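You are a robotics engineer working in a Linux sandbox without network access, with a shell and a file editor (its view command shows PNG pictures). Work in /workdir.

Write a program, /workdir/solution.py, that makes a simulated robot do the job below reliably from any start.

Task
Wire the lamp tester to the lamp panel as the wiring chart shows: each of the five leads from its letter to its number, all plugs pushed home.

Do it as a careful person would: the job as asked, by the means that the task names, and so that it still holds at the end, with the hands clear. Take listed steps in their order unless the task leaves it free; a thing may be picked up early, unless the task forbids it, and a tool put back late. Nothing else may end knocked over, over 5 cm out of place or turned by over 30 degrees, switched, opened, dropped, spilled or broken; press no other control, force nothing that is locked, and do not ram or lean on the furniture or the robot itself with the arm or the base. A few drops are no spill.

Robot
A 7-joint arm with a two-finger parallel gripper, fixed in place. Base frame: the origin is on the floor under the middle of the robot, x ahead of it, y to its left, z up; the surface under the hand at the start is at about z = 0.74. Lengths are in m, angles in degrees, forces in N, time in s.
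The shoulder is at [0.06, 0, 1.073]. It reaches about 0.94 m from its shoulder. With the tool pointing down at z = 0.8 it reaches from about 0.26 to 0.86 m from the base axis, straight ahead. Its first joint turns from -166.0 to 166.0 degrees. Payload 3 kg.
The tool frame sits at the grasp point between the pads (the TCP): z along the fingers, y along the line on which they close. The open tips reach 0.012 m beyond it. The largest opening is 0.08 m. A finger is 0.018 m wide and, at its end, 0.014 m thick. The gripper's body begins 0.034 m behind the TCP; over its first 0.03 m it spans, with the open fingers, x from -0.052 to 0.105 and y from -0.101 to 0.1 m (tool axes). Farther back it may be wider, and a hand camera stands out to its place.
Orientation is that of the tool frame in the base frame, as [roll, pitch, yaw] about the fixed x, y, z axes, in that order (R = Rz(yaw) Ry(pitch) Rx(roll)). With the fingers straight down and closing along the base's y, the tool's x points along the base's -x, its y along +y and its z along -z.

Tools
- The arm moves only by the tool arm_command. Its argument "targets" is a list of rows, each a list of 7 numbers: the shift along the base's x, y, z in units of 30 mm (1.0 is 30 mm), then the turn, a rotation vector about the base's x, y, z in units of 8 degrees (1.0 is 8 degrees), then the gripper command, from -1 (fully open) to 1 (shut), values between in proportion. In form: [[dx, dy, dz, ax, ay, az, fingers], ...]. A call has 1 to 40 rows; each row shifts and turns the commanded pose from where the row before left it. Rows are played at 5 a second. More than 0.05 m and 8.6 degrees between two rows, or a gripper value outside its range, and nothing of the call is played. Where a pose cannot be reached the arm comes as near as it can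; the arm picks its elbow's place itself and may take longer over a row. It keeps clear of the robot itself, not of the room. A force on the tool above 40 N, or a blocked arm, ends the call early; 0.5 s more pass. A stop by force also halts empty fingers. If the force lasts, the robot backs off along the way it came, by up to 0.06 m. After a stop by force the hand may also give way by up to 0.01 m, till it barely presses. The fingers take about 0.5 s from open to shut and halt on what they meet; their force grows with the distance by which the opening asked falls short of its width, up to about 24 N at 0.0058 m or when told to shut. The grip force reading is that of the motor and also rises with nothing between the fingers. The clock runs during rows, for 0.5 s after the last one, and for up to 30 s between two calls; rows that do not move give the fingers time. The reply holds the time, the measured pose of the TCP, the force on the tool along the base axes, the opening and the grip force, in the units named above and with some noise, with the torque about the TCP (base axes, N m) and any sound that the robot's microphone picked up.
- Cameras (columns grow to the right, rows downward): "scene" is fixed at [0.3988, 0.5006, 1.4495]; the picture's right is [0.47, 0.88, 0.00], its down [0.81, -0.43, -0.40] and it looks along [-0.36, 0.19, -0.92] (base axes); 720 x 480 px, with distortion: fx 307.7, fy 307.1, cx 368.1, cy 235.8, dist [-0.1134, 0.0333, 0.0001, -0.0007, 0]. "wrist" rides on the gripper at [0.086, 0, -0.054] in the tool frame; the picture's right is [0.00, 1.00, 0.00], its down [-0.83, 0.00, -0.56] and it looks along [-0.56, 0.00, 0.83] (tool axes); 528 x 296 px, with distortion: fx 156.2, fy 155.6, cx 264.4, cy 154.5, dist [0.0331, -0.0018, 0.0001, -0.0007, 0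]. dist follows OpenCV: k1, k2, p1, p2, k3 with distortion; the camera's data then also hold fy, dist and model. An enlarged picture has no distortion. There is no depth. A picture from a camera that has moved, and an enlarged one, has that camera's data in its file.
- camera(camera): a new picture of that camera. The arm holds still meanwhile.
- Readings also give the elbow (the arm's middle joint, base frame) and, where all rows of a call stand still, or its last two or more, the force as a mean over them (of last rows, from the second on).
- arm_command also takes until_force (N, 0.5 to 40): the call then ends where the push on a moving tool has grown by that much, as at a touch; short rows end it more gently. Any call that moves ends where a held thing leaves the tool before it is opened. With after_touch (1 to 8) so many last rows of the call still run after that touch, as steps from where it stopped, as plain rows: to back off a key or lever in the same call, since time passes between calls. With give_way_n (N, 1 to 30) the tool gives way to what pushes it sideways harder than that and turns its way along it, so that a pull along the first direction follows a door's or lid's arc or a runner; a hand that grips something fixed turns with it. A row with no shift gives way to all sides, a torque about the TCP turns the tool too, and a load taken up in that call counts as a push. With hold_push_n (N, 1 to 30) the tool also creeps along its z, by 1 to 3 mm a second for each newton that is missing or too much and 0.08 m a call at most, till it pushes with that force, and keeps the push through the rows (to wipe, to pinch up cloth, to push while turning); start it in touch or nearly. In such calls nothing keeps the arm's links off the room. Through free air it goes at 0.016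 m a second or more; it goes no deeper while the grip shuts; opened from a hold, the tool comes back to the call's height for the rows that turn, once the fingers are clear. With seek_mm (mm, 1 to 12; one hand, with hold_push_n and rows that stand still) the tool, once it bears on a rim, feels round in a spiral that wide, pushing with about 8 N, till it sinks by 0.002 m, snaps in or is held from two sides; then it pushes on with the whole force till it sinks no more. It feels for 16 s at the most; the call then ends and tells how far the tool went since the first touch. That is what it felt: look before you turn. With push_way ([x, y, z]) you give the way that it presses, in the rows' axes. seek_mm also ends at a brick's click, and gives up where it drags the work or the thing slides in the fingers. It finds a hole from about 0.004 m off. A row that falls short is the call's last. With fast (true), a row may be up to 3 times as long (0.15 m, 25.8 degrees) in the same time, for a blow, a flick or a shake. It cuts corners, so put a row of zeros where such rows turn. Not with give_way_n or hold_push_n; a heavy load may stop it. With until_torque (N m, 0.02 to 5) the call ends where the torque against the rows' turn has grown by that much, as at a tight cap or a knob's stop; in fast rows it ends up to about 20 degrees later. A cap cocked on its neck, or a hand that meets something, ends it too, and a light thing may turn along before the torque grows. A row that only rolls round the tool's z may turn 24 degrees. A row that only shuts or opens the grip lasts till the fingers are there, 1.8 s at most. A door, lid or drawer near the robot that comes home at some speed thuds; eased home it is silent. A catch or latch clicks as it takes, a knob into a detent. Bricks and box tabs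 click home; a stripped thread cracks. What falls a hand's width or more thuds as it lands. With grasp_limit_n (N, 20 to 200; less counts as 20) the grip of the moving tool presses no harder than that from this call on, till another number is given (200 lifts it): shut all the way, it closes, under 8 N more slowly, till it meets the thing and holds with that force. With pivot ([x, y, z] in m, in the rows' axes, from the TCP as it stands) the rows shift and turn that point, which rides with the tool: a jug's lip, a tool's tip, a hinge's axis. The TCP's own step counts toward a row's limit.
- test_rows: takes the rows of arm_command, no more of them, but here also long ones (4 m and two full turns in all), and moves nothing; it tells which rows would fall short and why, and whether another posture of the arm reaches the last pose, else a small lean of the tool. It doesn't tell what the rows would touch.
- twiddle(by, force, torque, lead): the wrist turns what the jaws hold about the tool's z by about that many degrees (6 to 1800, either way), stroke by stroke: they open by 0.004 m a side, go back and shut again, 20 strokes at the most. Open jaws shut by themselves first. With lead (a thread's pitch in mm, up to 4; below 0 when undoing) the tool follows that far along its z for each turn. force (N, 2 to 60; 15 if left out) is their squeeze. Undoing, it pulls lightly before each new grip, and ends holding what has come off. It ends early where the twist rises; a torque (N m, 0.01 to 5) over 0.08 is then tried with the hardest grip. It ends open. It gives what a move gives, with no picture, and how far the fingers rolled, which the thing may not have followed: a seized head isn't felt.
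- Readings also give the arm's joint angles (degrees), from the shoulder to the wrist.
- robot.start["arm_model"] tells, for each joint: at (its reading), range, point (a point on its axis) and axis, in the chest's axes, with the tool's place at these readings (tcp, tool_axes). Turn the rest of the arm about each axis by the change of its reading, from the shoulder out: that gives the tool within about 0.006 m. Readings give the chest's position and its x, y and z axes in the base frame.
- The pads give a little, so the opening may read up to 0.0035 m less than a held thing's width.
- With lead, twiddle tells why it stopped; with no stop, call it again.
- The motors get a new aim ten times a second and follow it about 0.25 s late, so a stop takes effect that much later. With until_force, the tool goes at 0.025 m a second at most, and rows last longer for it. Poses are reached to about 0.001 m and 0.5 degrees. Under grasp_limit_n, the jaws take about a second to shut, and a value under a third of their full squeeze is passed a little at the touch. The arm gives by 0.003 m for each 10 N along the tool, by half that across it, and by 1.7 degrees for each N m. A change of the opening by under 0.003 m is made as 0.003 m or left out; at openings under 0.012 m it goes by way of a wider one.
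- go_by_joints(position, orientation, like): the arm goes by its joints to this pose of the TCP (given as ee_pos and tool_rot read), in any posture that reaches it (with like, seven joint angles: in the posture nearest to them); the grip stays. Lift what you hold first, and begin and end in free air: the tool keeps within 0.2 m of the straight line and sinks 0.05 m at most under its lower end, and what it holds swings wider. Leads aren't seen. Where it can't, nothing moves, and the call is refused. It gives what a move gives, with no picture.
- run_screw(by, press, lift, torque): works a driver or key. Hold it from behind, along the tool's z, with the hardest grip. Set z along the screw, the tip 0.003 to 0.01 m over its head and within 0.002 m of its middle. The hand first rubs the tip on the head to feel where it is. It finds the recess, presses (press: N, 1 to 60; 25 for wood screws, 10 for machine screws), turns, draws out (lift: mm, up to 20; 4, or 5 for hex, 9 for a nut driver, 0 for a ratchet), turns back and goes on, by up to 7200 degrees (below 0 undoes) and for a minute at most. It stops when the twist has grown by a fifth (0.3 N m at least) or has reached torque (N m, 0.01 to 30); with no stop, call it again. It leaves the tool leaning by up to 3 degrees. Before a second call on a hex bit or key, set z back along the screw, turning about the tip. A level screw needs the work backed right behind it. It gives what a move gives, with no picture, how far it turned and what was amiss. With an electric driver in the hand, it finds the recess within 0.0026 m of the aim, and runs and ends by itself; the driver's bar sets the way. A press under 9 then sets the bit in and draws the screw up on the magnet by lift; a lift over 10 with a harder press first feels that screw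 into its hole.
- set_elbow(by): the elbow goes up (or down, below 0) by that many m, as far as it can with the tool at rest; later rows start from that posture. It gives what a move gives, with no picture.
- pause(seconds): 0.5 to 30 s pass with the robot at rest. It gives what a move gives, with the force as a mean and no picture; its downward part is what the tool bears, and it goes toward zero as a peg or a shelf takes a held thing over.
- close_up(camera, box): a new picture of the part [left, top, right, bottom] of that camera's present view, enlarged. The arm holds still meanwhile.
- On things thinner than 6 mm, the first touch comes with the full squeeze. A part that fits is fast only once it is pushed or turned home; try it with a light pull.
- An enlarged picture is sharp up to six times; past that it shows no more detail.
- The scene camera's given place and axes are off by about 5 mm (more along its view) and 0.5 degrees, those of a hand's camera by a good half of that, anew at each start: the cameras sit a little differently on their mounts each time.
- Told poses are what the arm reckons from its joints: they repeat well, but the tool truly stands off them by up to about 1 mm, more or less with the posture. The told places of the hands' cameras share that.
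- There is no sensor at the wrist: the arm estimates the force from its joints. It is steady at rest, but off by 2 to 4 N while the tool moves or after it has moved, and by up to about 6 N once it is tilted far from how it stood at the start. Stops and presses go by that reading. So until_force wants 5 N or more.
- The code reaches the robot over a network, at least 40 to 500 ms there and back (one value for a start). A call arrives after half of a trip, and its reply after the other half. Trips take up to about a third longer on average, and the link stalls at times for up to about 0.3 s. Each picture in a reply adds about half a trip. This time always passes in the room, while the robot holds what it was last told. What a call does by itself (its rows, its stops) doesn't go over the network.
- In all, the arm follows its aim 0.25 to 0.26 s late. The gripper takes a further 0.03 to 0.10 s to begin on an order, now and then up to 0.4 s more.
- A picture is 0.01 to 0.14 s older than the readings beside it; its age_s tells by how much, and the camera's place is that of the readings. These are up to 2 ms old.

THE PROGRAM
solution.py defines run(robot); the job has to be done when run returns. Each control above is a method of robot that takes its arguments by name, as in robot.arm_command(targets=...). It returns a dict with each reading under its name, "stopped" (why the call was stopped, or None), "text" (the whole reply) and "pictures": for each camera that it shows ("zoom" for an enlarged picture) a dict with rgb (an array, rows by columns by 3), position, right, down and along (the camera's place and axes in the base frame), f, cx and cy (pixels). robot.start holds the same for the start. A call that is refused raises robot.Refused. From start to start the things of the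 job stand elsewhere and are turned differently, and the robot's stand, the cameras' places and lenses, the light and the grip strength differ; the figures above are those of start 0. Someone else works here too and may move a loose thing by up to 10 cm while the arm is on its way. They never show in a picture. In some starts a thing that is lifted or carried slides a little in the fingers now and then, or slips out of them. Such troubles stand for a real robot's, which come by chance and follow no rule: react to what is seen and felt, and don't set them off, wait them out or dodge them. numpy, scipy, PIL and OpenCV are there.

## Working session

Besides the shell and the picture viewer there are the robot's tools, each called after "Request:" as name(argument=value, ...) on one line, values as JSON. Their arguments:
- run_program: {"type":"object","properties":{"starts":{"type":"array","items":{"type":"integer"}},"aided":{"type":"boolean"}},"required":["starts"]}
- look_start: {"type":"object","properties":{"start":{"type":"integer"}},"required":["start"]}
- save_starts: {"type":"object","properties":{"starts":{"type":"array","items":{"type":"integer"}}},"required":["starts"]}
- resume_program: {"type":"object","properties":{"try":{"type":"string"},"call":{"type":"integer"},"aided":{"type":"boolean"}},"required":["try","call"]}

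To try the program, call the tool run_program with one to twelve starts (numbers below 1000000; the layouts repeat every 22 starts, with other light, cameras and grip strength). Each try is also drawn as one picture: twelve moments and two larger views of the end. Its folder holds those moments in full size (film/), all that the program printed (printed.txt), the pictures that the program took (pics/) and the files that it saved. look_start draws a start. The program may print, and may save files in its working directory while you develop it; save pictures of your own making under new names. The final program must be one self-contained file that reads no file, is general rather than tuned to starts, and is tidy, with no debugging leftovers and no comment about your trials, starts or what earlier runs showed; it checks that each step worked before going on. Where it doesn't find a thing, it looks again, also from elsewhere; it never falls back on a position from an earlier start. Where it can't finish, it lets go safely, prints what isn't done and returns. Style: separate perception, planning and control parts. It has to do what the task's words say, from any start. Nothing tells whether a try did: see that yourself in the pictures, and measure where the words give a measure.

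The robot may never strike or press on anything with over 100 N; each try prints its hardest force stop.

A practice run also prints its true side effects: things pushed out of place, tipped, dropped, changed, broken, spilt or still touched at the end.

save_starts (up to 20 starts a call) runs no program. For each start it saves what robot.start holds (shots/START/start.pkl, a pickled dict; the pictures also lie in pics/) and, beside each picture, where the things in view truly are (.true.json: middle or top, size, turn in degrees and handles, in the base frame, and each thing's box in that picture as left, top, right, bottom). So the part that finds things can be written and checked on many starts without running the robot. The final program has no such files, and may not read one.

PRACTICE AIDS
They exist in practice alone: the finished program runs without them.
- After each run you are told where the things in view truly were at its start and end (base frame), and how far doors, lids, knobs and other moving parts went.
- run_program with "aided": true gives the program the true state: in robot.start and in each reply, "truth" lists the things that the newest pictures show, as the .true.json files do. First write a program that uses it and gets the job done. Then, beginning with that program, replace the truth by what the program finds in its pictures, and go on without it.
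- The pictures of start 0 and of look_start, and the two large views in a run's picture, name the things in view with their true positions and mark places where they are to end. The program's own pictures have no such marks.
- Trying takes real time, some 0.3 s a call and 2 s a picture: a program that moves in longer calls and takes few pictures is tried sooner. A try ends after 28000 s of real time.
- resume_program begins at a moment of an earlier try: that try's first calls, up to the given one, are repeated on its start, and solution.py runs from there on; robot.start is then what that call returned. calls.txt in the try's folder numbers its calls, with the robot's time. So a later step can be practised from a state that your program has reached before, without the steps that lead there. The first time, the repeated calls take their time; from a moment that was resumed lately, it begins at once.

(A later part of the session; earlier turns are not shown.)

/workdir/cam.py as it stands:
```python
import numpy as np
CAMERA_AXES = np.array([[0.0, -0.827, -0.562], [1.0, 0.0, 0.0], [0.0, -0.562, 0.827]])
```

```bash
cd /workdir; cat src/50_plan.py src/60_arm.py
```

```text
# ======================================================================================
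# Planning
# ======================================================================================

HAND_BLOCKS = [((-0.022, -0.103, -0.060), (0.022, 0.103, -0.034)),
               ((-0.031, -0.103, -0.110), (0.031, 0.103, -0.060)),
               ((-0.053, -0.025, -0.081), (-0.022, 0.025, -0.045)),
               ((0.022, -0.018, -0.091), (0.111, 0.018, -0.051))]
TRAVEL_HEIGHT, CARRY_HEIGHT = 0.108, 0.072
LOW_TIPS, HIGH_TIPS, CORD_TIPS = 0.0012, 0.0044, 0.0006
OVERTRAVEL = 0.016
USUAL_TILT = 29.0
USUAL_HOLD = Pose(np.array([-0.006, 0.0, 0.0095]), 0.0, USUAL_TILT).frame.holding(Frame.level(np.zeros(3), 0.0))
CLEAN = 0.6


@cache
def hand_points(opening):
    """Points all over the outside of the hand, in the tool frame."""
    points = []
    for low, high in finger_blocks(opening) + HAND_BLOCKS:
        spans = [np.linspace(a, b, int((b - a) / 0.006) + 2) for a, b in zip(low, high)]
        grid = np.reshape(np.meshgrid(*spans), (3, -1)).T
        points.append(grid[((grid == low) | (grid == high)).any(1)])
    return np.vstack(points)


def pad_drop(tilt):
    """How far the pads' lowest corner lies below the TCP."""
    return 0.012 * np.cos(np.radians(tilt)) + 0.009 * np.sin(np.radians(tilt))


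def pad_span(tilt, height):
    """From where to where, ahead of the TCP, the pads reach within that height of their tips."""
    sine, cosine = np.sin(np.radians(tilt)), np.cos(np.radians(tilt))
    corner = 0.012 * sine - 0.009 * cosine
    return corner - height * sine / cosine, corner + min(height * cosine / max(sine, 1e-6), 0.018 * cosine)


class Room:
    """The bench, the boxes and their sockets: what the hand must clear and where it can go."""

    def __init__(self, boxes, sockets, shoulder):
        self.boxes, self.sockets, self.shoulder = boxes, sockets, shoulder
        self.heading = boxes[0].heading + wrap(boxes[1].heading - boxes[0].heading) / 2
        self.front = Frame.level((boxes[0].centre + boxes[1].centre) / 2 - UP * SOCKET_HEIGHT, self.heading)
        self.bench = self.front.origin[2]

    def spot(self, right, out, height=0.0):
        """A point to the right of the boxes' middle, out from their fronts and above the bench."""
        return self.front.at([-out, -right, height])

    def right(self, point):
        return -self.front.local(point)[..., 1]

    def out(self, point):
        return -self.front.local(point)[..., 0]

    def raised(self, pose, height):
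        return pose.shifted(UP * (self.bench + height - pose.position[2]))

    def unwound(self, heading, point):
        """That heading as the wrist must turn to it over the point."""
        least = heading_of(point - self.shoulder) + 40.0
        return least + (heading - least) % 360.0

    def reaches(self, pose):
        """Whether the arm is long enough for the pose and its wrist turns that far."""
        tool = pose.axes[:, 2]
        flange = pose.position - 0.21 * tool - self.shoulder
        along = flange @ tool
        stretch = np.hypot(along, np.linalg.norm(flange - along * tool) - 0.088)
        return stretch < 0.713 and 44.0 < pose.heading - heading_of(pose.position) < 375.0

    def clearance(self, pose, opening, but=None):
        """How far the hand stays from the boxes and from the plugs in them."""
        points = pose.frame.at(hand_points(round(opening, 3)))
        gaps = []
        for box in self.boxes:
            local = Frame.level(box.centre, box.heading).local(points)
            beyond = np.column_stack([-local[:, 0], np.abs(local[:, 1]) - BOX_LENGTH / 2,
                                      local[:, 2] - (LAMP_HEIGHT - SOCKET_HEIGHT)])
            gaps.append(beyond.max(1).min())
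        for socket in self.sockets:
            if socket.filled and socket is not but:
                local = socket.mouth.local(points)
                local[:, 0] -= np.clip(local[:, 0], -2 * BODY_HALF - 0.004, 0.0)
                gaps.append(np.linalg.norm(local, axis=1).min() - PLUG_RADIUS + 0.002)
        return min(gaps)

    def free(self, pose, opening):
        return self.reaches(pose) and self.clearance(pose, opening) > 0.004

    def leaning(self, pose_at):
        """The first pose in reach as the wrist leans more and more to either side, or None."""
        poses = (pose_at(side * lean) for lean in range(0, 29, 2) for side in (1.0, -1.0))
        return next((pose for pose in poses if self.reaches(pose)), None)

    def plugging(self, socket, held=USUAL_HOLD):
        """The pose that holds a plug home in the socket, leaning no more than the reach asks for."""
        pitch = np.degrees(np.arctan2(held.axes[2, 0], held.axes[0, 0]))
        heading = self.unwound(socket.heading, socket.mouth.origin)
        pushed = self.leaning(lambda lean: Pose(UP, heading, pitch, lean).placing(
            held.origin, socket.plug(-OVERTRAVEL).origin))
        return pushed and pushed.placing(held.origin, socket.plug().origin)

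    def partner(self, socket):
        return next(other for other in self.sockets if other.colour == socket.colour and other is not socket)


@dataclass
class Grasp:
    """A way to take hold of a lead at or near one of its plugs."""
    plug: Plug
    pose: Pose
    opening: float
    cost: float
    on_cord: bool = False

    @property
    def held(self):
        """Where the plug will be in the tool frame, once the pads have lined it up."""
        heading = self.plug.heading
        centre = self.plug.centre
        if not self.on_cord:
            heading += (self.pose.heading - heading + 90.0) % 180.0 - 90.0
            ahead = (centre - self.pose.position) @ level(self.plug.heading)
            centre = self.pose.position + ahead * level(heading) + UP * (centre - self.pose.position)[2]
        return self.pose.frame.holding(Frame.level(centre, heading))


class Grasps:
    """The ways to take one plug, rated by what lies round it."""

    def __init__(self, room, bench, plug):
        self.room, self.bench, self.plug = room, bench, plug
        self.cord = bench.cord(plug.colour, plug.at(BOOT_END), plug.heading + 180.0, 0.12)
        own = bench.stroke(plug.at(np.array([-0.010, 0.020])), 0.018) | bench.stroke(
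            np.vstack([plug.at(-0.010), self.cord[:2]]), 0.012) | bench.stroke(self.cord, 0.008)
        pin = bench.stroke(plug.at(np.array([0.017, 0.023])), 0.008)
        leads = np.maximum(bench.shades[plug.colour] * ~own, bench.others(plug.colour) * ~pin)
        bulky = bench.opened((leads > 0.5) | (bench.foreign & ~own), 0.008)
        hanging = np.zeros_like(leads)
        for socket in room.sockets:
            if socket.filled:
                near = np.linalg.norm(bench.points - socket.mouth.origin, axis=-1) < 0.13
                hanging = np.maximum(hanging, bench.shades[socket.colour] * near * leads)
        self.layers = np.dstack([leads, hanging, bulky]).astype(np.float32)

    def clutter(self, point, heading, tilt, opening, tips):
        """What would get under or between the pads: 0 for nothing, about 1 for each cord."""
        outer = opening / 2 + 0.016
        ahead, aside = np.meshgrid(np.arange(-0.016, 0.0181, 0.001), np.arange(-outer, outer, 0.001))
        points = Frame.level(point, heading).at(np.dstack([ahead, aside, 0.0 * ahead]))
        leads, hanging, bulky = cv2.split(cv2.remap(
            self.layers, self.bench.sheet.cells(points).astype(np.float32), None, cv2.INTER_LINEAR))
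        low, tall = [(ahead > back - 0.0015) & (ahead < front + 0.0015)
                     for back, front in (pad_span(tilt, 0.003), pad_span(tilt, 0.012))]
        areas = np.array([leads[low].sum() / 20.0, leads[tall & (np.abs(aside) < 0.005)].sum() / 14.0,
                          hanging[tall].sum() / 25.0, bulky[tall].sum() / 20.0])
        return float((np.minimum(areas, 1.0) + 0.1 * areas) @ [1.0 if tips < 0.004 else 0.15, 1.0, 0.8, 3.0])

    def grasp(self, point, heading, tilt, opening, tips, cost, on_cord=False):
        position = np.array([*point[:2], self.room.bench + tips + pad_drop(tilt)])
        pose = Pose(position, self.room.unwound(heading, point), tilt)
        return Grasp(self.plug, pose, opening, cost + self.clutter(point, heading, tilt, opening, tips), on_cord)

    def on_body(self, offset, skew, tilt, tips, cost):
        slant = np.radians(abs((skew + 90.0) % 180.0 - 90.0))
        opening = 2 * (PLUG_RADIUS / np.cos(slant) + 0.014 * np.tan(slant) + 0.004)
        cost += 0.4 * slant + 0.2 * (tips > LOW_TIPS)
        return self.grasp(self.plug.at(offset), self.plug.heading + skew, tilt, opening, tips, cost)

    def for_plugging(self, socket):
        """Grasps from which the plug can go straight into the socket, best first."""
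        room = self.room
        grasps = [self.on_body(offset, skew, tilt, tips, 12.0 * abs(offset + 0.006) + 0.006 * abs(tilt - 29.0))
                  for offset in (-0.0035, -0.006, -0.0085, -0.011) for skew in range(-36, 37, 12)
                  for tilt in (22.0, 29.0, 38.0) for tips in (LOW_TIPS, HIGH_TIPS)]
        for grasp in sorted(grasps, key=lambda grasp: grasp.cost):
            if room.free(grasp.pose, grasp.opening):
                end = room.plugging(socket, grasp.held)
                if end is not None and abs(end.heading - grasp.pose.heading) < 130.0:
                    yield grasp

    def for_moving(self):
        """Grasps by which the plug can be laid elsewhere, best first."""
        grasps = [self.on_body(offset, skew + flip, tilt, tips, 10.0 * abs(offset) + 0.003 * tilt)
                  for offset in (-0.011, -0.006, 0.0, 0.006, 0.011) for skew in (-20, 0, 20)
                  for flip in (0, 180) for tilt in (0.0, 25.0) for tips in (LOW_TIPS, HIGH_TIPS)]
        for n in range(2, len(self.cord) - 2, 2):
            heading = heading_of(self.cord[n - 2] - self.cord[n + 2])
            grasps += [self.grasp(self.cord[n], heading + flip, tilt, 0.014, CORD_TIPS,
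                                  0.3 + 0.015 * n + 0.003 * tilt, on_cord=True)
                       for flip in (0, 180) for tilt in (0.0, 25.0)]
        for grasp in sorted(grasps, key=lambda grasp: grasp.cost):
            turn = wrap(self.room.heading - self.plug.heading)
            turned = replace(grasp.pose, heading=grasp.pose.heading + 0.6 * turn)
            if self.room.free(grasp.pose, grasp.opening) and self.room.reaches(self.room.raised(turned, 0.05)):
                yield grasp


def laying_pose(room, bench, grasp, socket, other_end):
    """The pose that lays the held plug on a clear spot from which it can be plugged in."""
    plug = grasp.plug
    taken = (bench.others(plug.colour) > 0.5) | bench.foreign | ~bench.top | ~bench.seen
    if other_end is not None:
        taken |= bench.stroke(other_end.at([[-0.05, 0.0, 0.0], [PIN_END, 0.0, 0.0]]), 0.012)
    space = cv2.distanceTransform((~bench.opened(taken, 0.002)).astype(np.uint8), cv2.DIST_L2, 5) * bench.sheet.cell
    centres = np.array([room.spot(right, out, PLUG_RADIUS) for right in np.arange(-0.19, 0.26, 0.01)
                        for out in np.arange(0.07, 0.23, 0.01)])
    options = []
    for heading in room.heading + np.array([-20.0, 0.0, 20.0]):
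        gaps = np.min([bench.read(space, centres + ahead * level(heading)) for ahead in (-0.02, 0.0, 0.02)], 0)
        costs = (60.0 * np.maximum(0.032 - gaps, 0.0) + 1.5 * np.linalg.norm(centres - plug.centre, axis=1)
                 + 0.002 * abs(wrap(heading - plug.heading)) + 0.003 * abs(heading - room.heading))
        if other_end is not None:
            apart = np.linalg.norm(centres - other_end.origin, axis=1)
            costs += 2.0 * np.maximum(apart - 0.15, 0.0) + 100.0 * (apart > 0.33)
        options += [(cost, centre, heading) for cost, centre in zip(costs, centres)]
    held = grasp.held
    for _, centre, heading in sorted(options, key=lambda option: option[0]):
        turn = wrap(heading - heading_of(grasp.pose.axes @ held.axes[:, 0]))
        pose = replace(grasp.pose, heading=grasp.pose.heading + turn).placing(held.origin, centre)
        pose = replace(pose, position=np.array([*pose.position[:2], grasp.pose.position[2] + 0.001]))
        again = Pose(centre + UP * 0.01, room.unwound(heading, centre), 29.0)
        if room.free(pose, grasp.opening) and room.free(again, 0.02):
            return pose
    raise Trouble(f"there is no clear spot for the {plug.colour} plug")


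@dataclass
class Job:
    """One plug, the socket that it is to go into, and where the lead's other plug is."""
    plug: Plug
    socket: Socket
    other_end: Frame | None
    cost: float


def choose_job(room, bench, setbacks):
    """The plug to take next: one that is easy to take, on a lead that is begun if possible."""
    jobs = []
    for colour in COLOURS:
        sockets = [socket for socket in room.sockets if socket.colour == colour and not socket.filled]
        plugs = bench.plugs(colour)[:len(sockets)]
        for plug in plugs:
            grasps = Grasps(room, bench, plug)
            others = [Frame.level(other.centre, other.heading) for other in plugs if other is not plug]
            for socket in sockets:
                direct = next(grasps.for_plugging(socket), None)
                cost = min(direct.cost if direct else np.inf, 1.5) + 0.4 * setbacks[colour]
                cost -= 0.05 * abs(getattr(room.plugging(socket), "lean", 0.0))
                other_end = others[0] if others else None
                partner = room.partner(socket)
                if partner.filled:
                    other_end = partner.plug()
                else:
                    cost += 0.5 + np.linalg.norm(plug.centre - socket.mouth.origin)
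                    if others:
                        order = [room.right(end) - room.right(others[0].origin)
                                 for end in (plug.centre, socket.mouth.origin)]
                        order.append(room.right(socket.mouth.origin) - room.right(partner.mouth.origin))
                        cost += 0.3 * np.count_nonzero(np.diff(np.sign(order)))
                jobs.append(Job(plug, socket, other_end, cost))
    return min(jobs, key=lambda job: job.cost, default=None)



# ======================================================================================
# Control
# ======================================================================================

class Arm:
    """Moves the tool through poses, works the fingers and takes pictures."""

    def __init__(self, robot):
        self.robot = robot
        self.reply = robot.start
        self.opening = float(robot.start["width"])
        self.mount = np.zeros(6)
        self.heard = []
        self.shoulder = np.add(robot.start["chest position"], robot.start["arm_model"]["point"][1])
        self.lens = robot.start["pictures"]["wrist"]
        self.camera_in_tool = self.frame.holding(camera_frame(self.lens))
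        self.tool_in_camera = camera_frame(self.lens).holding(self.frame)
        azimuth = heading_of(self.position)
        heading = azimuth + (heading_of(self.axes[:, 0]) - azimuth - 40.0) % 360.0 + 40.0
        self.pose = Pose(self.position, heading)
        self.aim = (self.position, self.pose.axes)

    @property
    def position(self):
        return np.array(self.reply["ee_pos"], float)

    @property
    def axes(self):
        return Rotation.from_euler("xyz", self.reply["tool_rot"], degrees=True).as_matrix()

    @property
    def frame(self):
        return Frame(self.position, self.axes)

    @property
    def width(self):
        return float(self.reply["width"])

    @property
    def force(self):
        return np.array(self.reply["ft_force"], float)

    def row(self, shift=(0.0, 0.0, 0.0), turn=(0.0, 0.0, 0.0)):
        grip = float(np.clip(1.0 - self.opening / 0.04, -1.0, 1.0))
        return [*map(float, np.divide(shift, 0.03)), *map(float, np.divide(turn, 8.0)), grip]

    def steps(self, poses, stride, turn):
        """The poses that the rows end in, on the way through the given ones."""
        steps, last = [], self.pose
        for pose in poses:
            angle = np.linalg.norm([pose.heading - last.heading, pose.tilt - last.tilt,
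                                    pose.lean - last.lean])
            distance = np.linalg.norm(pose.position - last.position)
            count = int(max(1, np.ceil(distance / stride), np.ceil(angle / turn)))
            steps += [last.towards(pose, (n + 1) / count) for n in range(count)]
            last = pose
        return steps

    def rows(self, steps):
        rows, (position, axes) = [], self.aim
        for step in steps:
            turn = Rotation.from_matrix(step.axes @ axes.T).as_rotvec(degrees=True)
            rows.append(self.row(step.position - position, turn))
            position, axes = step.position, step.axes
        return rows

    def send(self, rows, **options):
        self.reply = self.robot.arm_command(targets=rows, **options)
        if self.reply.get("heard"):
            self.heard.append(str(self.reply["heard"]))

    def in_reach(self, *poses):
        rows = self.rows(self.steps(poses, 0.06, 20.0))
        return len(rows) <= 40 and "every row is in reach" in self.robot.test_rows(targets=rows)["text"]

    def move(self, *poses, stride=0.03, turn=6.5, **options):
        """Goes through the poses; tells whether it got to the last without being stopped."""
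        steps = self.steps(poses, stride, turn)
        for first in range(0, len(steps), 40):
            part = steps[first:first + 40]
            self.send(self.rows(part), **options)
            if self.reply["stopped"] or "out of reach" in self.reply["text"]:
                self.take_over(part)
                return False
            self.pose, self.aim = part[-1], (part[-1].position, part[-1].axes)
        return True

    def take_over(self, steps):
        """Goes on from where the tool truly is, after a move that fell short."""
        def miss(step):
            return (np.linalg.norm(step.position - self.position)
                    + 0.1 * np.linalg.norm(step.axes - self.axes))
        self.pose = replace(min([self.pose, *steps], key=miss), position=self.position)
        self.aim = (self.position, self.axes)

    def go(self, *poses, **options):
        if not self.move(*poses, **options):
            raise Trouble(f"the arm fell short: {self.reply['stopped'] or 'out of reach'}")

    def settle(self):
        """Takes out what is left between the pose asked and the pose reached, in free air."""
        for _ in range(3):
            shift = self.pose.position - self.position
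            turn = Rotation.from_matrix(self.pose.axes @ self.axes.T).as_rotvec(degrees=True)
            if np.linalg.norm(shift) < 0.0004 and np.linalg.norm(turn) < 0.5:
                break
            if np.linalg.norm(shift) > 0.01 or np.linalg.norm(turn) > 5.0:
                raise Trouble("the arm is held off its aim")
            self.send([self.row(0.8 * shift, 0.8 * turn), self.row()])
            self.aim = (self.pose.position, self.pose.axes)

    def rest(self):
        self.send([self.row()])

    def grip(self, opening):
        if opening != self.opening:
            self.opening = opening
            self.send([self.row()])

    def look(self, points=None):
        """A view from the hand camera, enlarged as far as still shows all the points."""
        self.rest()
        if points is None:
            picture = self.robot.camera(camera="wrist")["pictures"]["wrist"]
        else:
            picture = self.robot.close_up(camera="wrist", box=self.zoom_box(points))["pictures"]["zoom"]
        return View(picture, self.mount, (camera_frame(picture).carrying(self.tool_in_camera), self.width))

    def zoom_box(self, points):
        camera = self.frame.carrying(self.camera_in_tool)
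        told = dict(self.lens, position=camera.origin, **dict(zip(("right", "down", "along"), camera.axes.T)))
        size = np.array(self.lens["rgb"].shape[1::-1])
        pixels = np.clip(View(told, self.mount).pixels(points), 0, size)
        low, high = pixels.min(0), pixels.max(0)
        half = size / 2 * np.clip(((high - low) / size).max(), 1 / 6, 1.0)
        middle = np.clip((low + high) / 2, half, size - half)
        return [int(round(edge)) for edge in (*(middle - half), *(middle + half))]
```

```bash
cd /workdir; cat src/70_work.py
```

```text
def box_points(middle, *halves):
    """The corners of a region round a middle point, given by its half edges."""
    points = np.array([middle])
    for half in halves:
        points = np.vstack([points + half, points - half])
    return points


def camera_at(point, heading, tilt, lean=0.0):
    return Pose(point, heading, tilt, lean).placing(CAMERA_PLACE, point)


class Setup:
    """Finds the boxes, measures their sockets and reads the chart."""

    SOCKET_VIEWS = [(0, 0.0, 0.16, 0.12, 0, 62, 0), (0, 0.05, 0.11, 0.15, 25, 40, 0),
                    (0, 0.0, 0.085, 0.12, 0, 30, 0), (1, -0.03, 0.16, 0.12, 0, 62, 0),
                    (1, -0.07, 0.12, 0.15, -15, 40, 15), (1, -0.02, 0.085, 0.12, 0, 30, 0)]

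    def __init__(self, arm):
        self.arm = arm

    def room(self):
        boxes, fronts = self.measure(self.find_boxes())
        chart = self.chart(boxes, fronts)
        sockets = [Socket(f"socket {index + 1} of the {name}", Frame.level(box.socket(index), box.heading), colour)
                   for colour, indices in chart.items()
                   for name, box, index in zip(("tester", "panel"), boxes, indices)]
        return Room(boxes, sockets, self.arm.shoulder)

    def panel_guesses(self):
        """Where the panel may be, by the first pictures and then by looks round the bench."""
        guesses = [find_panel(View(picture)) for picture in self.arm.robot.start["pictures"].values()]
        yield max(guesses, key=lambda guess: guess[1])
        for azimuth in (55.0, 25.0, 80.0, -5.0):
            self.arm.go(Pose(0.48 * level(azimuth) + 1.08 * UP, azimuth + 90.0, 25.0))
            yield find_panel(self.arm.look())

    def find_boxes(self):
        for panel, score in self.panel_guesses():
            if score < 0.6:
                continue
            for out, height in ((0.12, 0.36), (0.06, 0.32)):
                middle = panel.centre - 0.11 * panel.right
                self.arm.go(camera_at(middle - out * panel.inward + height * UP, panel.heading, 45.0))
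                view = self.arm.look(box_points(middle + 0.05 * UP + 0.04 * panel.inward,
                                                0.36 * panel.right, 0.12 * panel.inward))
                panel = find_panel(view)[0] or panel
                tester = find_tester(view, panel)[0]
                if tester is not None:
                    return [tester, panel]
        raise Trouble("the tester and the panel were not found")

    def measure(self, boxes):
        """Looks at the sockets from several sides, which also tells how the camera sits."""
        arm = self.arm
        for nudge in (0.0, 0.015, -0.015):
            sightings, fronts, misfit = [], {}, np.inf
            for number, right, out, up, turn, tilt, lean in self.SOCKET_VIEWS:
                box = boxes[number]
                eye = box.centre + (right + nudge) * box.right - out * box.inward + up * UP
                arm.go(camera_at(eye, box.heading + turn, tilt, lean))
                view = arm.look(box_points(box.centre + 0.012 * UP, 0.105 * box.right, 0.035 * UP))
                pixels = find_sockets(view, box)
                if len(pixels) >= 3:
                    sightings.append((view.picture, number, pixels))
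                    fronts.setdefault(number, view.picture)
                    arm.mount, boxes, misfit = adjust(sightings, boxes)
            if len(sightings) >= 5 and misfit < 0.8:
                return boxes, [View(fronts[number], arm.mount) for number in range(2)]
        raise Trouble("the sockets could not be measured")

    def chart(self, boxes, fronts):
        """For each colour, the indices of its sockets on the tester and on the panel."""
        labels = [socket_labels(view, box) for view, box in zip(fronts, boxes)]
        box, middle = boxes[0], (boxes[0].centre + boxes[1].centre) / 2
        for right, out, height in ((0.0, 0.08, 0.26), (-0.06, 0.04, 0.30), (0.06, 0.12, 0.22)):
            self.arm.go(camera_at(middle + right * box.right - out * box.inward + height * UP, box.heading, 80.0))
            view = self.arm.look(box_points(middle + 0.3 * box.inward + 0.1 * UP, 0.24 * box.right,
                                            0.11 * UP + 0.05 * box.inward))
            chart = read_chart(view, labels)
            if chart is not None:
                return chart
        raise Trouble("the wiring chart could not be read")


class Wiring:
    """Takes the plugs one by one and pushes them home."""

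    def __init__(self, arm, room):
        self.arm, self.room = arm, room
        self.hue = None
        self.setbacks = Counter()
        self.moves = Counter()

    def run(self):
        for _ in range(45):
            try:
                if all(socket.filled for socket in self.room.sockets):
                    if self.inspect():
                        return
                else:
                    self.do_next()
            except Trouble as trouble:
                print(f"Trying again: {trouble}.")
                self.let_go()
        raise Trouble("too many steps went wrong")

    # ---- looking

    def travel(self, *poses):
        """Goes to the poses by way of a height that clears the boxes."""
        room = self.room
        above = [room.raised(pose, max(TRAVEL_HEIGHT, pose.position[2] - room.bench))
                 for pose in (self.arm.pose, poses[0])]
        self.arm.go(*above, *poses)

    def look_from(self, eye, heading):
        """Brings the camera to that point, looking down."""
        heading = max(heading, heading_of(eye) + 50.0)
        pose = self.room.leaning(lambda lean: camera_at(eye, heading, USUAL_TILT, lean))
        if pose is None:
            raise Trouble("a place to look from is out of reach")
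        self.travel(pose)

    def survey(self, right=0.02, out=0.15):
        room = self.room
        self.arm.grip(0.02)
        self.travel(camera_at(room.spot(right, out, 0.30), room.heading, 20.0))
        middle = room.spot(right, out, PLUG_RADIUS + 0.001)
        view = self.arm.look(box_points(middle, 0.29 * level(room.heading + 90.0), 0.16 * level(room.heading)))
        bench = BenchMap(view, Sheet.flat(middle, room.heading, 0.62, 0.34, 0.001), room)
        self.hue = bench.hue
        return bench

    def close_look(self, plug, heading):
        """The bench round a plug, seen from right above it, and that plug as it lies now."""
        room = self.room
        self.look_from(plug.centre * [1.0, 1.0, 0.0] + (room.bench + 0.198) * UP, heading)
        middle = plug.at(-0.015)
        view = self.arm.look(box_points(middle, 0.07 * level(heading), 0.1 * level(heading + 90.0)))
        bench = BenchMap(view, Sheet.flat(middle, heading, 0.22, 0.18, 0.0005), room, self.hue)
        near = [other for other in bench.plugs(plug.colour) if np.linalg.norm(other.centre - plug.centre) < 0.02]
        if not near:
            raise Trouble(f"the {plug.colour} plug is no longer where it was")
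        return bench, near[0]

    def gauge(self, expected, spans, in_hand=False):
        """Measures a plug from near by: how it differs from what is expected, and its colour."""
        outline = expected.at(block_corners((-0.034, -0.012, -0.006), (0.034, 0.012, 0.006)))
        view = self.arm.look(self.arm.frame.at(outline) if in_hand else outline)
        gauge = PlugGauge(view, view.hand[0].carrying(expected) if in_hand else expected)
        terms, score = gauge.fit(spans)
        return terms, gauge.colour(gauge.moved(terms)) if score > 0.3 else None

    # ---- one plug

    def do_next(self):
        bench = self.survey()
        job = choose_job(self.room, bench, self.setbacks)
        if job is None:
            raise Trouble("no loose plug is in view")
        colour = job.plug.colour
        self.setbacks[colour] += 1
        room = self.room
        turn = np.clip(wrap(job.plug.heading - room.heading), -20.0, 45.0)
        near, plug = self.close_look(job.plug, room.heading + turn)
        grasps = Grasps(room, near, plug)
        direct = self.first_in_reach(grasps.for_plugging(job.socket))
        if direct is None or direct.cost > CLEAN:
            other = self.first_in_reach(grasps.for_moving())
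            if other is not None and (direct is None or other.cost + 0.3 * self.moves[colour] < direct.cost):
                self.moves[colour] += 1
                self.move_plug(other, laying_pose(room, bench, other, job.socket, job.other_end))
                self.setbacks[colour] -= 1
                return
        if direct is None:
            raise Trouble(f"there is no way to take the {colour} plug")
        self.plug_in(direct, job.socket)
        self.setbacks[colour] = 0

    def first_in_reach(self, grasps):
        for grasp in islice(grasps, 12):
            if self.arm.in_reach(self.room.raised(grasp.pose, TRAVEL_HEIGHT), grasp.pose):
                return grasp
        return None

    def take(self, grasp):
        """Closes the fingers on the lead; tells where the plug then is in the tool frame."""
        arm = self.arm
        arm.grip(grasp.opening)
        self.travel(grasp.pose.shifted(0.02 * UP))
        arm.settle()
        if not arm.move(grasp.pose, stride=0.004, until_force=8.0) and arm.position[2] > grasp.pose.position[2] + 0.002:
            raise Trouble(f"the fingers met something above the {grasp.plug.colour} plug")
        arm.grip(0.0)
        self.check_hold(grasp)

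    def check_hold(self, grasp):
        least, most = (0.0012, 0.0085) if grasp.on_cord else (0.0098, 0.0132)
        if not least < self.arm.width < most:
            raise Trouble(f"the {grasp.plug.colour} lead is not held properly")

    def carry(self, grasp, *poses):
        moved = self.arm.move(*poses, stride=0.015, turn=5.0)
        self.check_hold(grasp)
        if not moved:
            raise Trouble(f"the {grasp.plug.colour} lead could not be carried")

    def lift(self, grasp, height):
        """The poses that draw the plug back from under what lies ahead of it, and raise it."""
        room = self.room
        back = -level(grasp.plug.heading)
        start = grasp.pose.shifted(0.004 * UP)
        drawn = start.shifted(0.015 * back + 0.006 * UP)
        if not room.free(drawn, 0.012):
            drawn = start
        drawn = drawn.shifted(level(room.heading) * min(room.out(drawn.position) - 0.075, 0.0))
        return start, drawn, room.raised(drawn, height)

    def move_plug(self, grasp, pose):
        room = self.room
        self.take(grasp)
        height = grasp.pose.position[2] - room.bench + 0.025
        self.carry(grasp, *self.lift(grasp, height), room.raised(pose, height), pose.shifted(0.008 * UP))
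        self.arm.move(pose, stride=0.004, until_force=8.0)
        self.arm.grip(grasp.opening)

    def plug_in(self, grasp, socket):
        arm, room = self.arm, self.room
        self.take(grasp)
        held = grasp.held
        held = replace(held, origin=held.origin + arm.axes.T @ UP * (grasp.pose.position[2] - arm.position[2]))
        inward = level(socket.heading)
        above = room.plugging(socket, held).shifted(-0.05 * inward + (CARRY_HEIGHT - SOCKET_HEIGHT) * UP)
        self.carry(grasp, *self.lift(grasp, above.position[2] - room.bench), above)
        for _ in range(3):
            held = self.measure_held(held, grasp.plug.colour)
            if self.push_in(socket, held):
                break
            self.carry(grasp, arm.pose.shifted(-0.03 * inward), above)
        else:
            raise Trouble(f"the plug does not go into {socket.name}")
        socket.filled = True
        self.release()
        self.see_home(socket)

    def measure_held(self, held, colour):
        terms, seen = self.gauge(held, (0.009, 0.0015, 0.006, 16.0, 2.0), in_hand=True)
        if seen != colour:
            raise Trouble(f"what the fingers hold is not a {colour} plug")
        return held.carrying(PlugGauge.change(terms * [1, 0, 0, 0, 0]))

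    def push_in(self, socket, held):
        """Brings the pin before the socket and pushes; tells whether it snapped home."""
        arm = self.arm
        home, inward = self.room.plugging(socket, held), level(socket.heading)
        before = home.shifted(-0.017 * inward)
        arm.go(self.room.raised(before, arm.pose.position[2] - self.room.bench), before, stride=0.012)
        arm.settle()
        arm.heard.clear()
        arm.move(home.shifted(OVERTRAVEL * inward), stride=0.0012, until_force=26.0)
        arm.take_over([home])
        return any("snap" in sound for sound in arm.heard)

    def release(self):
        self.arm.grip(0.02)
        self.arm.go(self.arm.pose.shifted(0.02 * UP - 0.004 * level(self.room.heading)), stride=0.01)

    def gap(self, socket):
        """How far the plug in a socket stands short of home; None where there is none."""
        self.look_from(socket.mouth.at([-0.03, 0.0, 0.158]), socket.heading)
        terms, seen = self.gauge(socket.plug(0.004), (0.007, 0.002, 0.0, 0.0, 0.0))
        return 0.004 - terms[0] if seen == socket.colour else None

    def see_home(self, socket):
        gap = self.gap(socket)
        if gap is None:
            socket.filled = False
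            raise Trouble(f"no plug sits in {socket.name}")

    def inspect(self):
        return True

    def let_go(self):
        self.arm.grip(0.022)
        self.arm.move(self.room.raised(self.arm.pose, max(TRAVEL_HEIGHT, self.arm.position[2] - self.room.bench)))


def run(robot):
    arm = Arm(robot)
    room = Setup(arm).room()
    wiring = Wiring(arm, room)
    try:
        wiring.run()
    except Trouble as trouble:
        print(f"Not done: {trouble}.")
    wiring.survey()
```

```bash
cd /workdir; ls runs runs/011_start0 | head -80; cat runs/011_start0/log.txt | cut -c1-220 | head -120; cat t10.py t11.py t8.py
```

```text
runs:
002_start1
004_start0
005_start0
006_start0
007_start5
008_start0
009_start1
009_start16
009_start6
009_start7
009_start8
009_start9
010_start0
010_start7
011_start0
012_start0
013_start0

runs/011_start0:
D.pkl
c031.png
c057.png
c083.png
c108.png
c134.png
c152.png
c174.png
c200.png
c226.png
c245.png
c270.png
c297.png
calls.txt
film
film.png
log.txt
pics
printed.txt
s028.png
s054.png
s080.png
s105.png
s131.png
s149.png
s171.png
s197.png
s223.png
s242.png
s267.png
s294.png
solution.py
[24 27s] chart {'red': (0, 1), 'yellow': (1, 0), 'green': (2, 3), 'blue': (3, 4), 'white': (4, 2)}
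[24 27s] boxes [(array([160.5, 520.9, 779.1]), np.float64(135.14)), (array([320.6, 680.8, 779.2]), np.float64(135.12))] [ 3.8  0.1  2.5 -2.8  1.1 -2.6]
[28 32s] SURVEY red(94,47)h-19s0.94 red(53,33)h-17s0.90 yellow(283,95)h26s0.90 yellow(322,76)h27s0.86 green(-58,60)h-7s0.81 green(-101,58)h2s0.77 blue(172,69)h5s0.93 blue(216,64)h5s0.91 white(35,129)h-16s0.95 white(-16,1
[28 32s] JOB red(94,47)h-19s0.94 socket 2 of the panel 0.61
[31 37s]  close red(95,47)h-19s1.00 (array([-0.4,  0.3, -0.2]), 0, 90)
[32 37s]  grasp body cost 0.00 skew 0 tilt 29 off -6.0 tips 1.2
[38 46s]  took w 0.0113 off [ 0.4 -0.4  0.1] F [0.  0.9 0.2]
[41 50s]  gauge [-0.2  0.  -3.2 -1.8  0.9] 0.64 red truth (array([0.2, 0.1, 0.1]), 1, 88)
[46 56s]    cmd {'until_force': 26.0} stop: stopped in row 28: the force on the tool changed by as much as was ask heard: snap  F [1.7, -0.3, -1.9] w 0.0112
[46 62s]  push True lean 0.0 plug-home [-0.1 -0.   0.7] w 0.0112 F [ 1.7 -0.3 -1.9]
[51 67s]  gauge [ 4.  -0.4  0.   0.   0. ] 0.64 red truth (array([ 3.8, -0.3,  0.8]), 1, 89)
[54 70s] SURVEY red(52,33)h-21s0.90 yellow(283,95)h26s0.90 yellow(322,76)h27s0.86 green(-57,59)h-7s0.81 green(-101,58)h3s0.78 blue(216,64)h5s0.90 blue(172,68)h4s0.78 white(37,129)h-10s0.94 white(-16,111)h-14s0.90
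[54 70s] JOB red(52,33)h-21s0.90 socket 1 of the tester 0.06
[57 75s]  close red(52,33)h-21s1.00 (array([ 0.1,  0.2, -0.2]), -1, 90)
[58 75s]  grasp body cost 0.05 skew 0 tilt 38 off -6.0 tips 1.2
[64 84s]  took w 0.0112 off [ 0.3  0.5 -0. ] F [-1.4  1.6 -1.6]
[67 88s]  gauge [-0.3 -0.1 -3.3 -1.7 -0.1] 0.65 red truth (array([-0.3, -0.1, -0.3]), 0, 90)
[72 94s]    cmd {'until_force': 26.0} stop: stopped in row 27: the force on the tool changed by as much as was ask heard: snap  F [0.7, -1.4, -0.9] w 0.0112
[72 100s]  push True lean 0.0 plug-home [0.5 0.1 0.4] w 0.0112 F [ 0.7 -1.4 -0.9]
[77 105s]  gauge [4.1 0.  0.  0.  0. ] 0.64 red truth (array([ 3.7, -0.1,  0.9]), 0, 91)
[80 109s] SURVEY yellow(283,95)h26s0.90 yellow(322,76)h27s0.85 green(-102,59)h5s0.81 green(-57,59)h-7s0.76 blue(216,64)h5s0.90 blue(173,68)h6s0.79 white(34,128)h-20s0.94 white(-16,112)h-14s0.80
[80 109s] JOB blue(216,64)h5s0.90 socket 5 of the panel 0.62
[83 114s]  close blue(217,65)h5s1.00 (array([-0. ,  0.3, -0.2]), 0, 90)
[84 114s]  grasp body cost 0.00 skew 0 tilt 29 off -6.0 tips 1.2
[89 121s]  took w 0.0112 off [-0.2 -0.4  0.1] F [-0.4  1.5 -0.7]
[92 125s]  gauge [ 0.5 -0.1 -2.4  0.   0.5] 0.53 blue truth (array([ 0.8,  0.1, -0.7]), 1, 90)
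[97 131s]    cmd {'until_force': 26.0} stop: stopped in row 27: the force on the tool changed by as much as was ask heard: snap  F [0.4, -3.3, -0.1] w 0.0112
[97 137s]  push True lean 0.0 plug-home [ 0.4 -0.2  1. ] w 0.0112 F [ 0.4 -3.3 -0.1]
[102 142s]  gauge [ 4.2 -0.4  0.   0.   0. ] 0.54 blue truth (array([ 4.3, -0.1,  0.8]), 1, 90)
[105 145s] SURVEY yellow(283,95)h26s0.90 yellow(326,80)h20s0.75 green(-102,59)h5s0.81 green(-57,59)h-7s0.75 blue(172,68)h6s0.79 white(34,128)h-20s0.94 white(-16,112)h-14s0.82
[105 145s] JOB white(34,128)h-20s0.94 socket 3 of the panel 0.73
[108 150s]  close white(35,128)h-19s1.00 (array([-0.3,  0. ,  0.8]), 0, 88)
[109 150s]  grasp body cost 0.00 skew 0 tilt 29 off -6.0 tips 1.2
[115 159s]  took w 0.0112 off [ 0.5 -0.2 -0.1] F [-0.4  0.  -2.6]
[118 164s]  gauge [ 0.  -0.1 -2.   0.   0.7] 0.48 white truth (array([ 1.1,  0.2, -0.2]), 0, 90)
[123 170s]    cmd {'until_force': 26.0} stop: stopped in row 28: the force on the tool changed by as much as was ask heard: snap  F [0.5, -0.7, -1.1] w 0.0112
[123 176s]  push True lean 0.0 plug-home [0.3 0.1 0.2] w 0.0112 F [ 0.5 -0.7 -1.1]
[128 181s]  gauge [ 4.1 -0.1  0.   0.   0. ] 0.47 white truth (array([4.4, 0.3, 0.8]), 0, 90)
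[131 185s] SURVEY yellow(283,95)h26s0.89 yellow(325,79)h22s0.74 green(-102,59)h5s0.81 green(-57,59)h-7s0.76 blue(172,68)h6s0.80 white(-18,108)h31s0.90
[131 185s] JOB white(-18,108)h31s0.90 socket 5 of the tester 0.71
[134 189s]  close white(-17,108)h30s0.96 (array([-1.1,  0.1, -0.2]), -1, 90)
[135 189s]  grasp body cost 0.68 skew 24 tilt 22 off -11.0 tips 4.4
[136 189s]  grasp body cost 0.67 skew -160 tilt 0 off -11.0 tips 4.4
[136 189s]  MOVE to (93,81) -50
[142 204s]  took w 0.011 off [ 0.1 -0.2  0. ] F [-1.3  1.2  1.1]
[147 211s]    cmd {} stop:  heard: pop, pop  F [-0.5, -0.2, -1.1] w 0.0197
[149 219s] SURVEY red(60,72)h70s0.92 red(106,99)h-13s0.79 yellow(283,95)h25s0.90 yellow(325,78)h22s0.75 green(-57,60)h-7s0.81 green(-101,58)h2s0.78 blue(173,69)h6s0.92 white(90,67)h4s0.85
[149 219s] JOB blue(173,69)h6s0.92 socket 4 of the tester 0.19
[152 223s]  close blue(173,69)h6s1.00 (array([-0.1,  0.5, -0.2]), 0, 90)
[153 223s]  grasp body cost 0.02 skew 0 tilt 29 off -6.0 tips 1.2
[158 231s]  took w 0.0112 off [-0.3  0.2 -0.1] F [ 0.4  1.3 -2.3]
[161 236s]  gauge [-0.1 -0.1 -2.2  0.1  0.2] 0.55 blue truth (array([ 0.3, -0.2, -0.5]), 0, 90)
[163 238s]    cmd {'until_force': 26.0} stop: stopped in row 27: the force on the tool changed by as much as was ask heard: snap  F [1.9, -1.6, 0.2] w 0.0112
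[163 244s]  push True lean 0.0 plug-home [0.3 0.  1. ] w 0.0112 F [ 1.9 -1.6  0.2]
[168 249s]  gauge [ 3.8 -0.3  0.   0.   0. ] 0.53 blue truth (array([4.2, 0.1, 0.9]), 0, 90)
[171 252s] SURVEY red(60,72)h70s0.92 red(106,99)h-12s0.76 yellow(323,77)h24s0.86 yellow(283,96)h27s0.78 green(-57,60)h-7s0.81 green(-101,59)h3s0.77 white(90,67)h4s0.85
[171 252s] JOB green(-57,60)h-7s0.81 socket 4 of the panel 0.83
[174 258s]  close green(-58,60)h-8s1.00 (array([ 0. , -0.4, -0.2]), -1, 90)
[175 258s]  grasp body cost 0.00 skew 0 tilt 29 off -6.0 tips 1.2
[181 266s]  took w 0.0113 off [ 0.  -0.   0.6] F [-0.2 -0.2 -1.7]
[184 273s]  gauge [ 0.  -0.2 -2.3  0.2 -0.7] 0.6 green truth (array([ 0.5, -0.1,  0. ]), 0, 90)
[189 279s]    cmd {'until_force': 26.0} stop: stopped in row 28: the force on the tool changed by as much as was ask heard: snap  F [0.3, -3.1, 0.3] w 0.0113
[189 285s]  push True lean 0.0 plug-home [ 0.1 -0.2  0.2] w 0.0113 F [ 0.3 -3.1  0.3]
[194 290s]  gauge [ 3.9 -0.3  0.   0.   0. ] 0.61 green truth (array([4.3, 0.1, 0.8]), 1, 91)
[197 294s] SURVEY red(59,71)h70s0.92 red(106,99)h-12s0.77 yellow(323,77)h25s0.86 yellow(283,95)h26s0.76 green(-100,57)h66s0.94 white(90,66)h4s0.85
[197 294s] JOB green(-100,57)h66s0.94 socket 3 of the tester 0.25
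[200 299s]  close green(-98,57)h66s1.00 (array([-0.5,  0.3, -0.2]), -1, 90)
[201 299s]  grasp body cost 0.25 skew -36 tilt 29 off -6.0 tips 1.2
[207 308s]  took w 0.0113 off [-0.3  0.2  0.6] F [ 0.3 -0.6  0.7]
[210 312s]  gauge [ 2.2  0.2 -3.   1.9  1.1] 0.59 green truth (array([2.8, 0. , 0.3]), 1, 92)
[215 318s]    cmd {'until_force': 26.0} stop: stopped in row 26: the force on the tool changed by as much as was ask heard: snap  F [0.5, -0.4, -3.2] w 0.0113
[215 323s]  push True lean 0.0 plug-home [-0.3 -0.1 -0.2] w 0.0113 F [ 0.5 -0.4 -3.2]
[220 328s]  gauge [ 3.9 -0.5  0.   0.   0. ] 0.59 green truth (array([ 3.6, -0.4,  0.9]), 0, 91)
[223 332s] SURVEY red(59,71)h69s0.92 red(106,99)h-13s0.77 yellow(323,76)h25s0.86 yellow(283,95)h26s0.76 white(90,66)h4s0.85
[223 332s] JOB white(90,66)h4s0.85 socket 5 of the tester 1.5
[226 336s]  close white(90,67)h4s0.92 (array([-1.1, -0.2, -0.2]), 0, 90)
[227 336s]  grasp body cost 5.93 skew 0 tilt 29 off -3.5 tips 4.4
[228 336s]  grasp body cost 0.27 skew -20 tilt 25 off 6.0 tips 1.2
[228 336s]  MOVE to (153,64) 16
[235 347s]  took w 0.0112 off [-0.   0.6  0.7] F [-0.8 -0.4 -0.8]
[242 357s] SURVEY red(71,77)h69s0.93 red(122,128)h-155s0.68 red(117,96)h1s0.60 yellow(323,76)h25s0.86 yellow(283,96)h27s0.77 white(151,68)h-16s0.98
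[242 357s] JOB white(151,68)h-16s0.98 socket 5 of the tester 0.0
[245 361s]  close white(151,69)h-16s1.00 (array([-0.4,  0. ,  0.8]), -1, 87)
[246 361s]  grasp body cost 0.00 skew 0 tilt 29 off -6.0 tips 1.2
[252 370s]  took w 0.0112 off [ 0.1 -0.4  0.3] F [-0.4  1.1 -0.3]
[255 373s]  gauge [-0.  -0.1 -1.8 -2.7  0. ] 0.48 white truth (array([0.4, 0.5, 0.6]), 0, 87)
[259 378s]    cmd {'until_force': 26.0} stop: stopped in row 28: the force on the tool changed by as much as was ask heard: snap  F [0.7, -0.8, -0.7] w 0.0112
[259 384s]  push True lean 0.0 plug-home [0.3 0.2 0.1] w 0.0112 F [ 0.7 -0.8 -0.7]
[264 389s]  gauge [ 3.7 -0.6  0.   0.   0. ] 0.44 white truth (array([ 4.1, -0.1,  0.9]), 0, 90)
[267 393s] SURVEY red(123,95)h20s0.96 red(69,77)h65s0.85 yellow(323,76)h25s0.86 yellow(283,95)h26s0.77
[267 393s] JOB yellow(283,95)h26s0.77 socket 2 of the tester 2.34
[270 398s]  close yellow(284,96)h26s0.90 (array([ 0.2, -0.7, -0.2]), 0, 90)
[271 398s]  grasp body cost 0.52 skew 12 tilt 22 off -11.0 tips 1.2
[278 407s]  took w 0.0113 off [-0.3  0.2  0. ] F [ 0.6  0.2 -0.2]
[281 415s]  gauge [ 0.3 -0.3 -3.3 -0.3 -0.5] 0.67 yellow truth (array([ 1.7,  0.2, -0.4]), -1, 89)
[286 421s]    cmd {'until_force': 26.0} stop: stopped in row 26: the force on the tool changed by as much as was ask heard: snap  F [0.0, -0.4, -0.4] w 0.0112
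[286 427s]  push True lean 0.0 plug-home [-0.1 -0.1  0.8] w 0.0112 F [ 0.  -0.4 -0.4]
[291 431s]  gauge [ 4.4 -0.3  0.   0.   0. ] 0.68 yellow truth (array([ 3.7, -0.2,  0.9]), 0, 90)
[294 435s] SURVEY red(116,97)h7s0.95 red(68,76)h58s0.87 yellow(301,85)h-44s0.95
[294 435s] JOB yellow(301,85)h-44s0.95 socket 1 of the panel 1.5
[297 440s]  close yellow(301,87)h-42s1.00 (array([-0.5,  0.7, -0.2]), 0, 90)
[298 440s]  grasp body cost 0.50 skew 12 tilt 22 off -11.0 tips 1.2
[305 449s]  took w 0.0113 off [-0.4  0.4 -0.3] F [-0.1 -0.1  0. ]
[308 454s]  gauge [-0.1  0.1 -1.8  1.5  1.1] 0.65 yellow truth (array([ 0.6,  0.2, -0.5]), 1, 91)
[312 459s]    cmd {'until_force': 26.0} stop: stopped in row 28: the force on the tool changed by as much as was ask heard: snap  F [2.6, -2.5, -1.6] w 0.0113
[312 465s]  push True lean 0.0 plug-home [ 0.4 -0.2  0.2] w 0.0113 F [ 2.6 -2.5 -1.6]
[317 470s]  gauge [ 4.4 -0.1  0.   0.   0. ] 0.68 yellow truth (array([ 3.9, -0.1,  0.8]), 1, 91)
[320 473s] END real 772
from lib import *
from cam import *
import pickle,sys,glob
np.set_printoptions(suppress=True,precision=1,linewidth=200)
ims=[]
for f in sys.argv[1:]:
  D=pickle.load(open(f+'/D.pkl','rb'))
  for n,p,o,ax,spans,r,t in D['gauge']:
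    if spans[2]==0: continue
    v=View(p,D['mount'],(camera_frame(p).carrying(Frame(CAMERA_PLACE,CAMERA_AXES).holding(Frame(np.zeros(3),np.eye(3)))),.0112)); g=PlugGauge(v,Frame(o,ax)); terms,sc=g.fit(spans)
    pl=g.moved(terms); print(n,terms*[1e3,1e3,1e3,1,1],round(sc,2),g.colour(pl),t and (Frame(o,ax).local(t['centre'])*1000,t['tilt']-90))
    im=cv2.resize(p['rgb'],None,fx=2.5,fy=2.5,interpolation=cv2.INTER_CUBIC)
    for u in v.pixels(pl.at(g.points)): cv2.circle(im,tuple(np.round(((u+.5)*2.5-.5)*16).astype(int)),16,(255,0,255),-1,cv2.LINE_AA,4)
    ims.append(im[:,500:820])
cv2.imwrite('v/a.png',np.hstack([ims[k] for k in (0,2,3,5)])[:,:,::-1])
from lib import *
from cam import *
import pickle,sys
np.set_printoptions(suppress=True,precision=2,linewidth=200)
D=pickle.load(open(sys.argv[1]+'/D.pkl','rb')); ims=[]
for n,p,o,ax,spans,r,t in D['gauge']:
    if spans[2]>0: continue
    v=View(p,D['mount'],(camera_frame(p).carrying(Frame(CAMERA_PLACE,CAMERA_AXES).holding(Frame(np.zeros(3),np.eye(3)))),.02)); g=PlugGauge(v,Frame(o,ax)); terms,sc=g.fit(spans)
    sp=np.maximum(spans,.02*g.GRAIN)
    print(n,terms*[1e3,1e3,1e3,1,1],round(sc,2),[round(g.refine(np.array([a,terms[1],0,0,0]),sp)[1],2) for a in np.arange(-6,8)/1000])
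    im=cv2.resize(p['rgb'],None,fx=2,fy=2,interpolation=cv2.INTER_CUBIC)
    for u in g.pixels(terms[None])[0]: cv2.circle(im,tuple(np.round(((u+.5)*2-.5)*16).astype(int)),14,(255,0,255),-1,cv2.LINE_AA,4)
    ims.append(im[:450,400:660])
cv2.imwrite('v/a.png',np.hstack([ims[k] for k in (0,2,3,7,9)])[:,:,::-1])
from lib import *
from cam import *
import pickle,time
for i in (1,7,8,9,16,6):
    D=pickle.load(open(f'runs/009_start{i}/D.pkl','rb')); p=D['survey'][0]
    boxes=[Box(*b) for b in D['boxes2']]
    R=np.column_stack([p['right'],p['down'],p['along']])@CAMERA_AXES.T
    v=View(p,D['mount'],(Frame(p['position']-R@CAMERA_PLACE,R),0.02))
    sockets=[Socket(n+str(k+1),Frame.level(b.socket(k),b.heading),c) for c,ix in read_chart(0,0).items() for n,b,k in zip('TP',boxes,ix)]
    room=Room(boxes,sockets,np.array([.06,0,1.073]))
    t=time.time(); m=BenchMap(v,Sheet.flat(room.spot(.02,.15,.007),room.heading,0.62,0.34,0.001),room)
    j=choose_job(room,m,Counter()); print(i,j.plug.colour,j.socket.name,round(j.cost,2),round(time.time()-t,1))
    s=''
    for c in COLOURS:
        for q in m.plugs(c):
            G=Grasps(room,m,q); g=next(G.for_plugging([k for k in sockets if k.colour==c][1]),None); h=next(G.for_moving(),None)
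            s+=f" {c[0]}{room.right(q.centre)*1000+113:.0f}:{g and round(g.cost,2)}/{h and round(h.cost,2)}{'c' if h and h.on_cord else ''}"
    print(s)
```

View /workdir/start0/pics/000_scene.png

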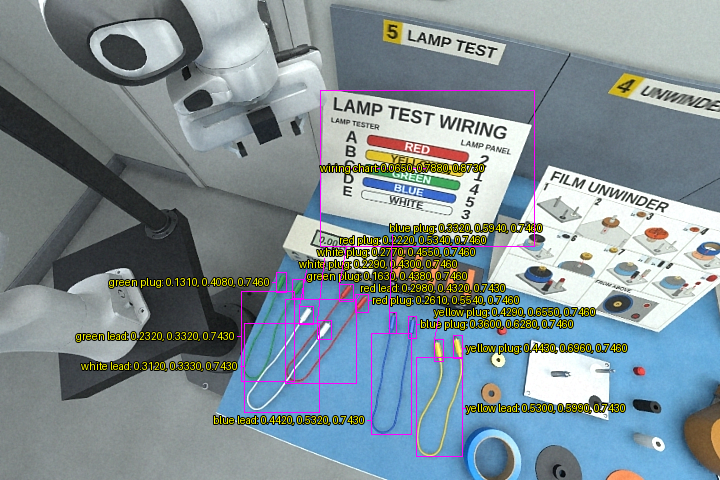

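```bash
cd /workdir; cat mont.py; python mont.py v/a.png 3 1 runs/011_start0/s0{28,54,80}.png runs/011_start0/s{105,131,149,171,197,223,242,267,294}.png; ls runs/011_start0/film runs/011_start0/pics | head -40
```

```text
import sys,cv2,numpy as np
out=sys.argv[1]; cols=int(sys.argv[2]); sc=float(sys.argv[3]); ims=[cv2.imread(f) for f in sys.argv[4:]]
h=max(i.shape[0] for i in ims); w=max(i.shape[1] for i in ims)
L=[]
for i,f in zip(ims,sys.argv[4:]):
    c=np.zeros((h,w,3),np.uint8); c[:i.shape[0],:i.shape[1]]=i
    c=cv2.resize(c,None,fx=sc,fy=sc,interpolation=cv2.INTER_CUBIC if sc>=1 else cv2.INTER_AREA)
    cv2.putText(c,f.split('/')[-1][:-4],(3,14),0,0.45,(255,0,255),1); L.append(c)
while len(L)%cols: L.append(L[0]*0)
cv2.imwrite(out,np.vstack([np.hstack(L[i:i+cols]) for i in range(0,len(L),cols)]))
runs/011_start0/film:
00_0s.png
01_23s.png
02_49s.png
03_74s.png
04_100s.png
05_128s.png
06_153s.png
07_199s.png
08_248s.png
09_311s.png
10_385s.png
11_473s.png

runs/011_start0/pics:
000_scene.json
000_scene.png
000_wrist.json
000_wrist.png
004_zoom.json
004_zoom.png
007_zoom.json
007_zoom.png
011_zoom.json
011_zoom.png
014_zoom.json
014_zoom.png
018_zoom.json
018_zoom.png
021_zoom.json
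021_zoom.png
025_zoom.json
025_zoom.png
028_zoom.json
028_zoom.png
033_zoom.json
033_zoom.png
037_zoom.json
037_zoom.png
049_zoom.json
```

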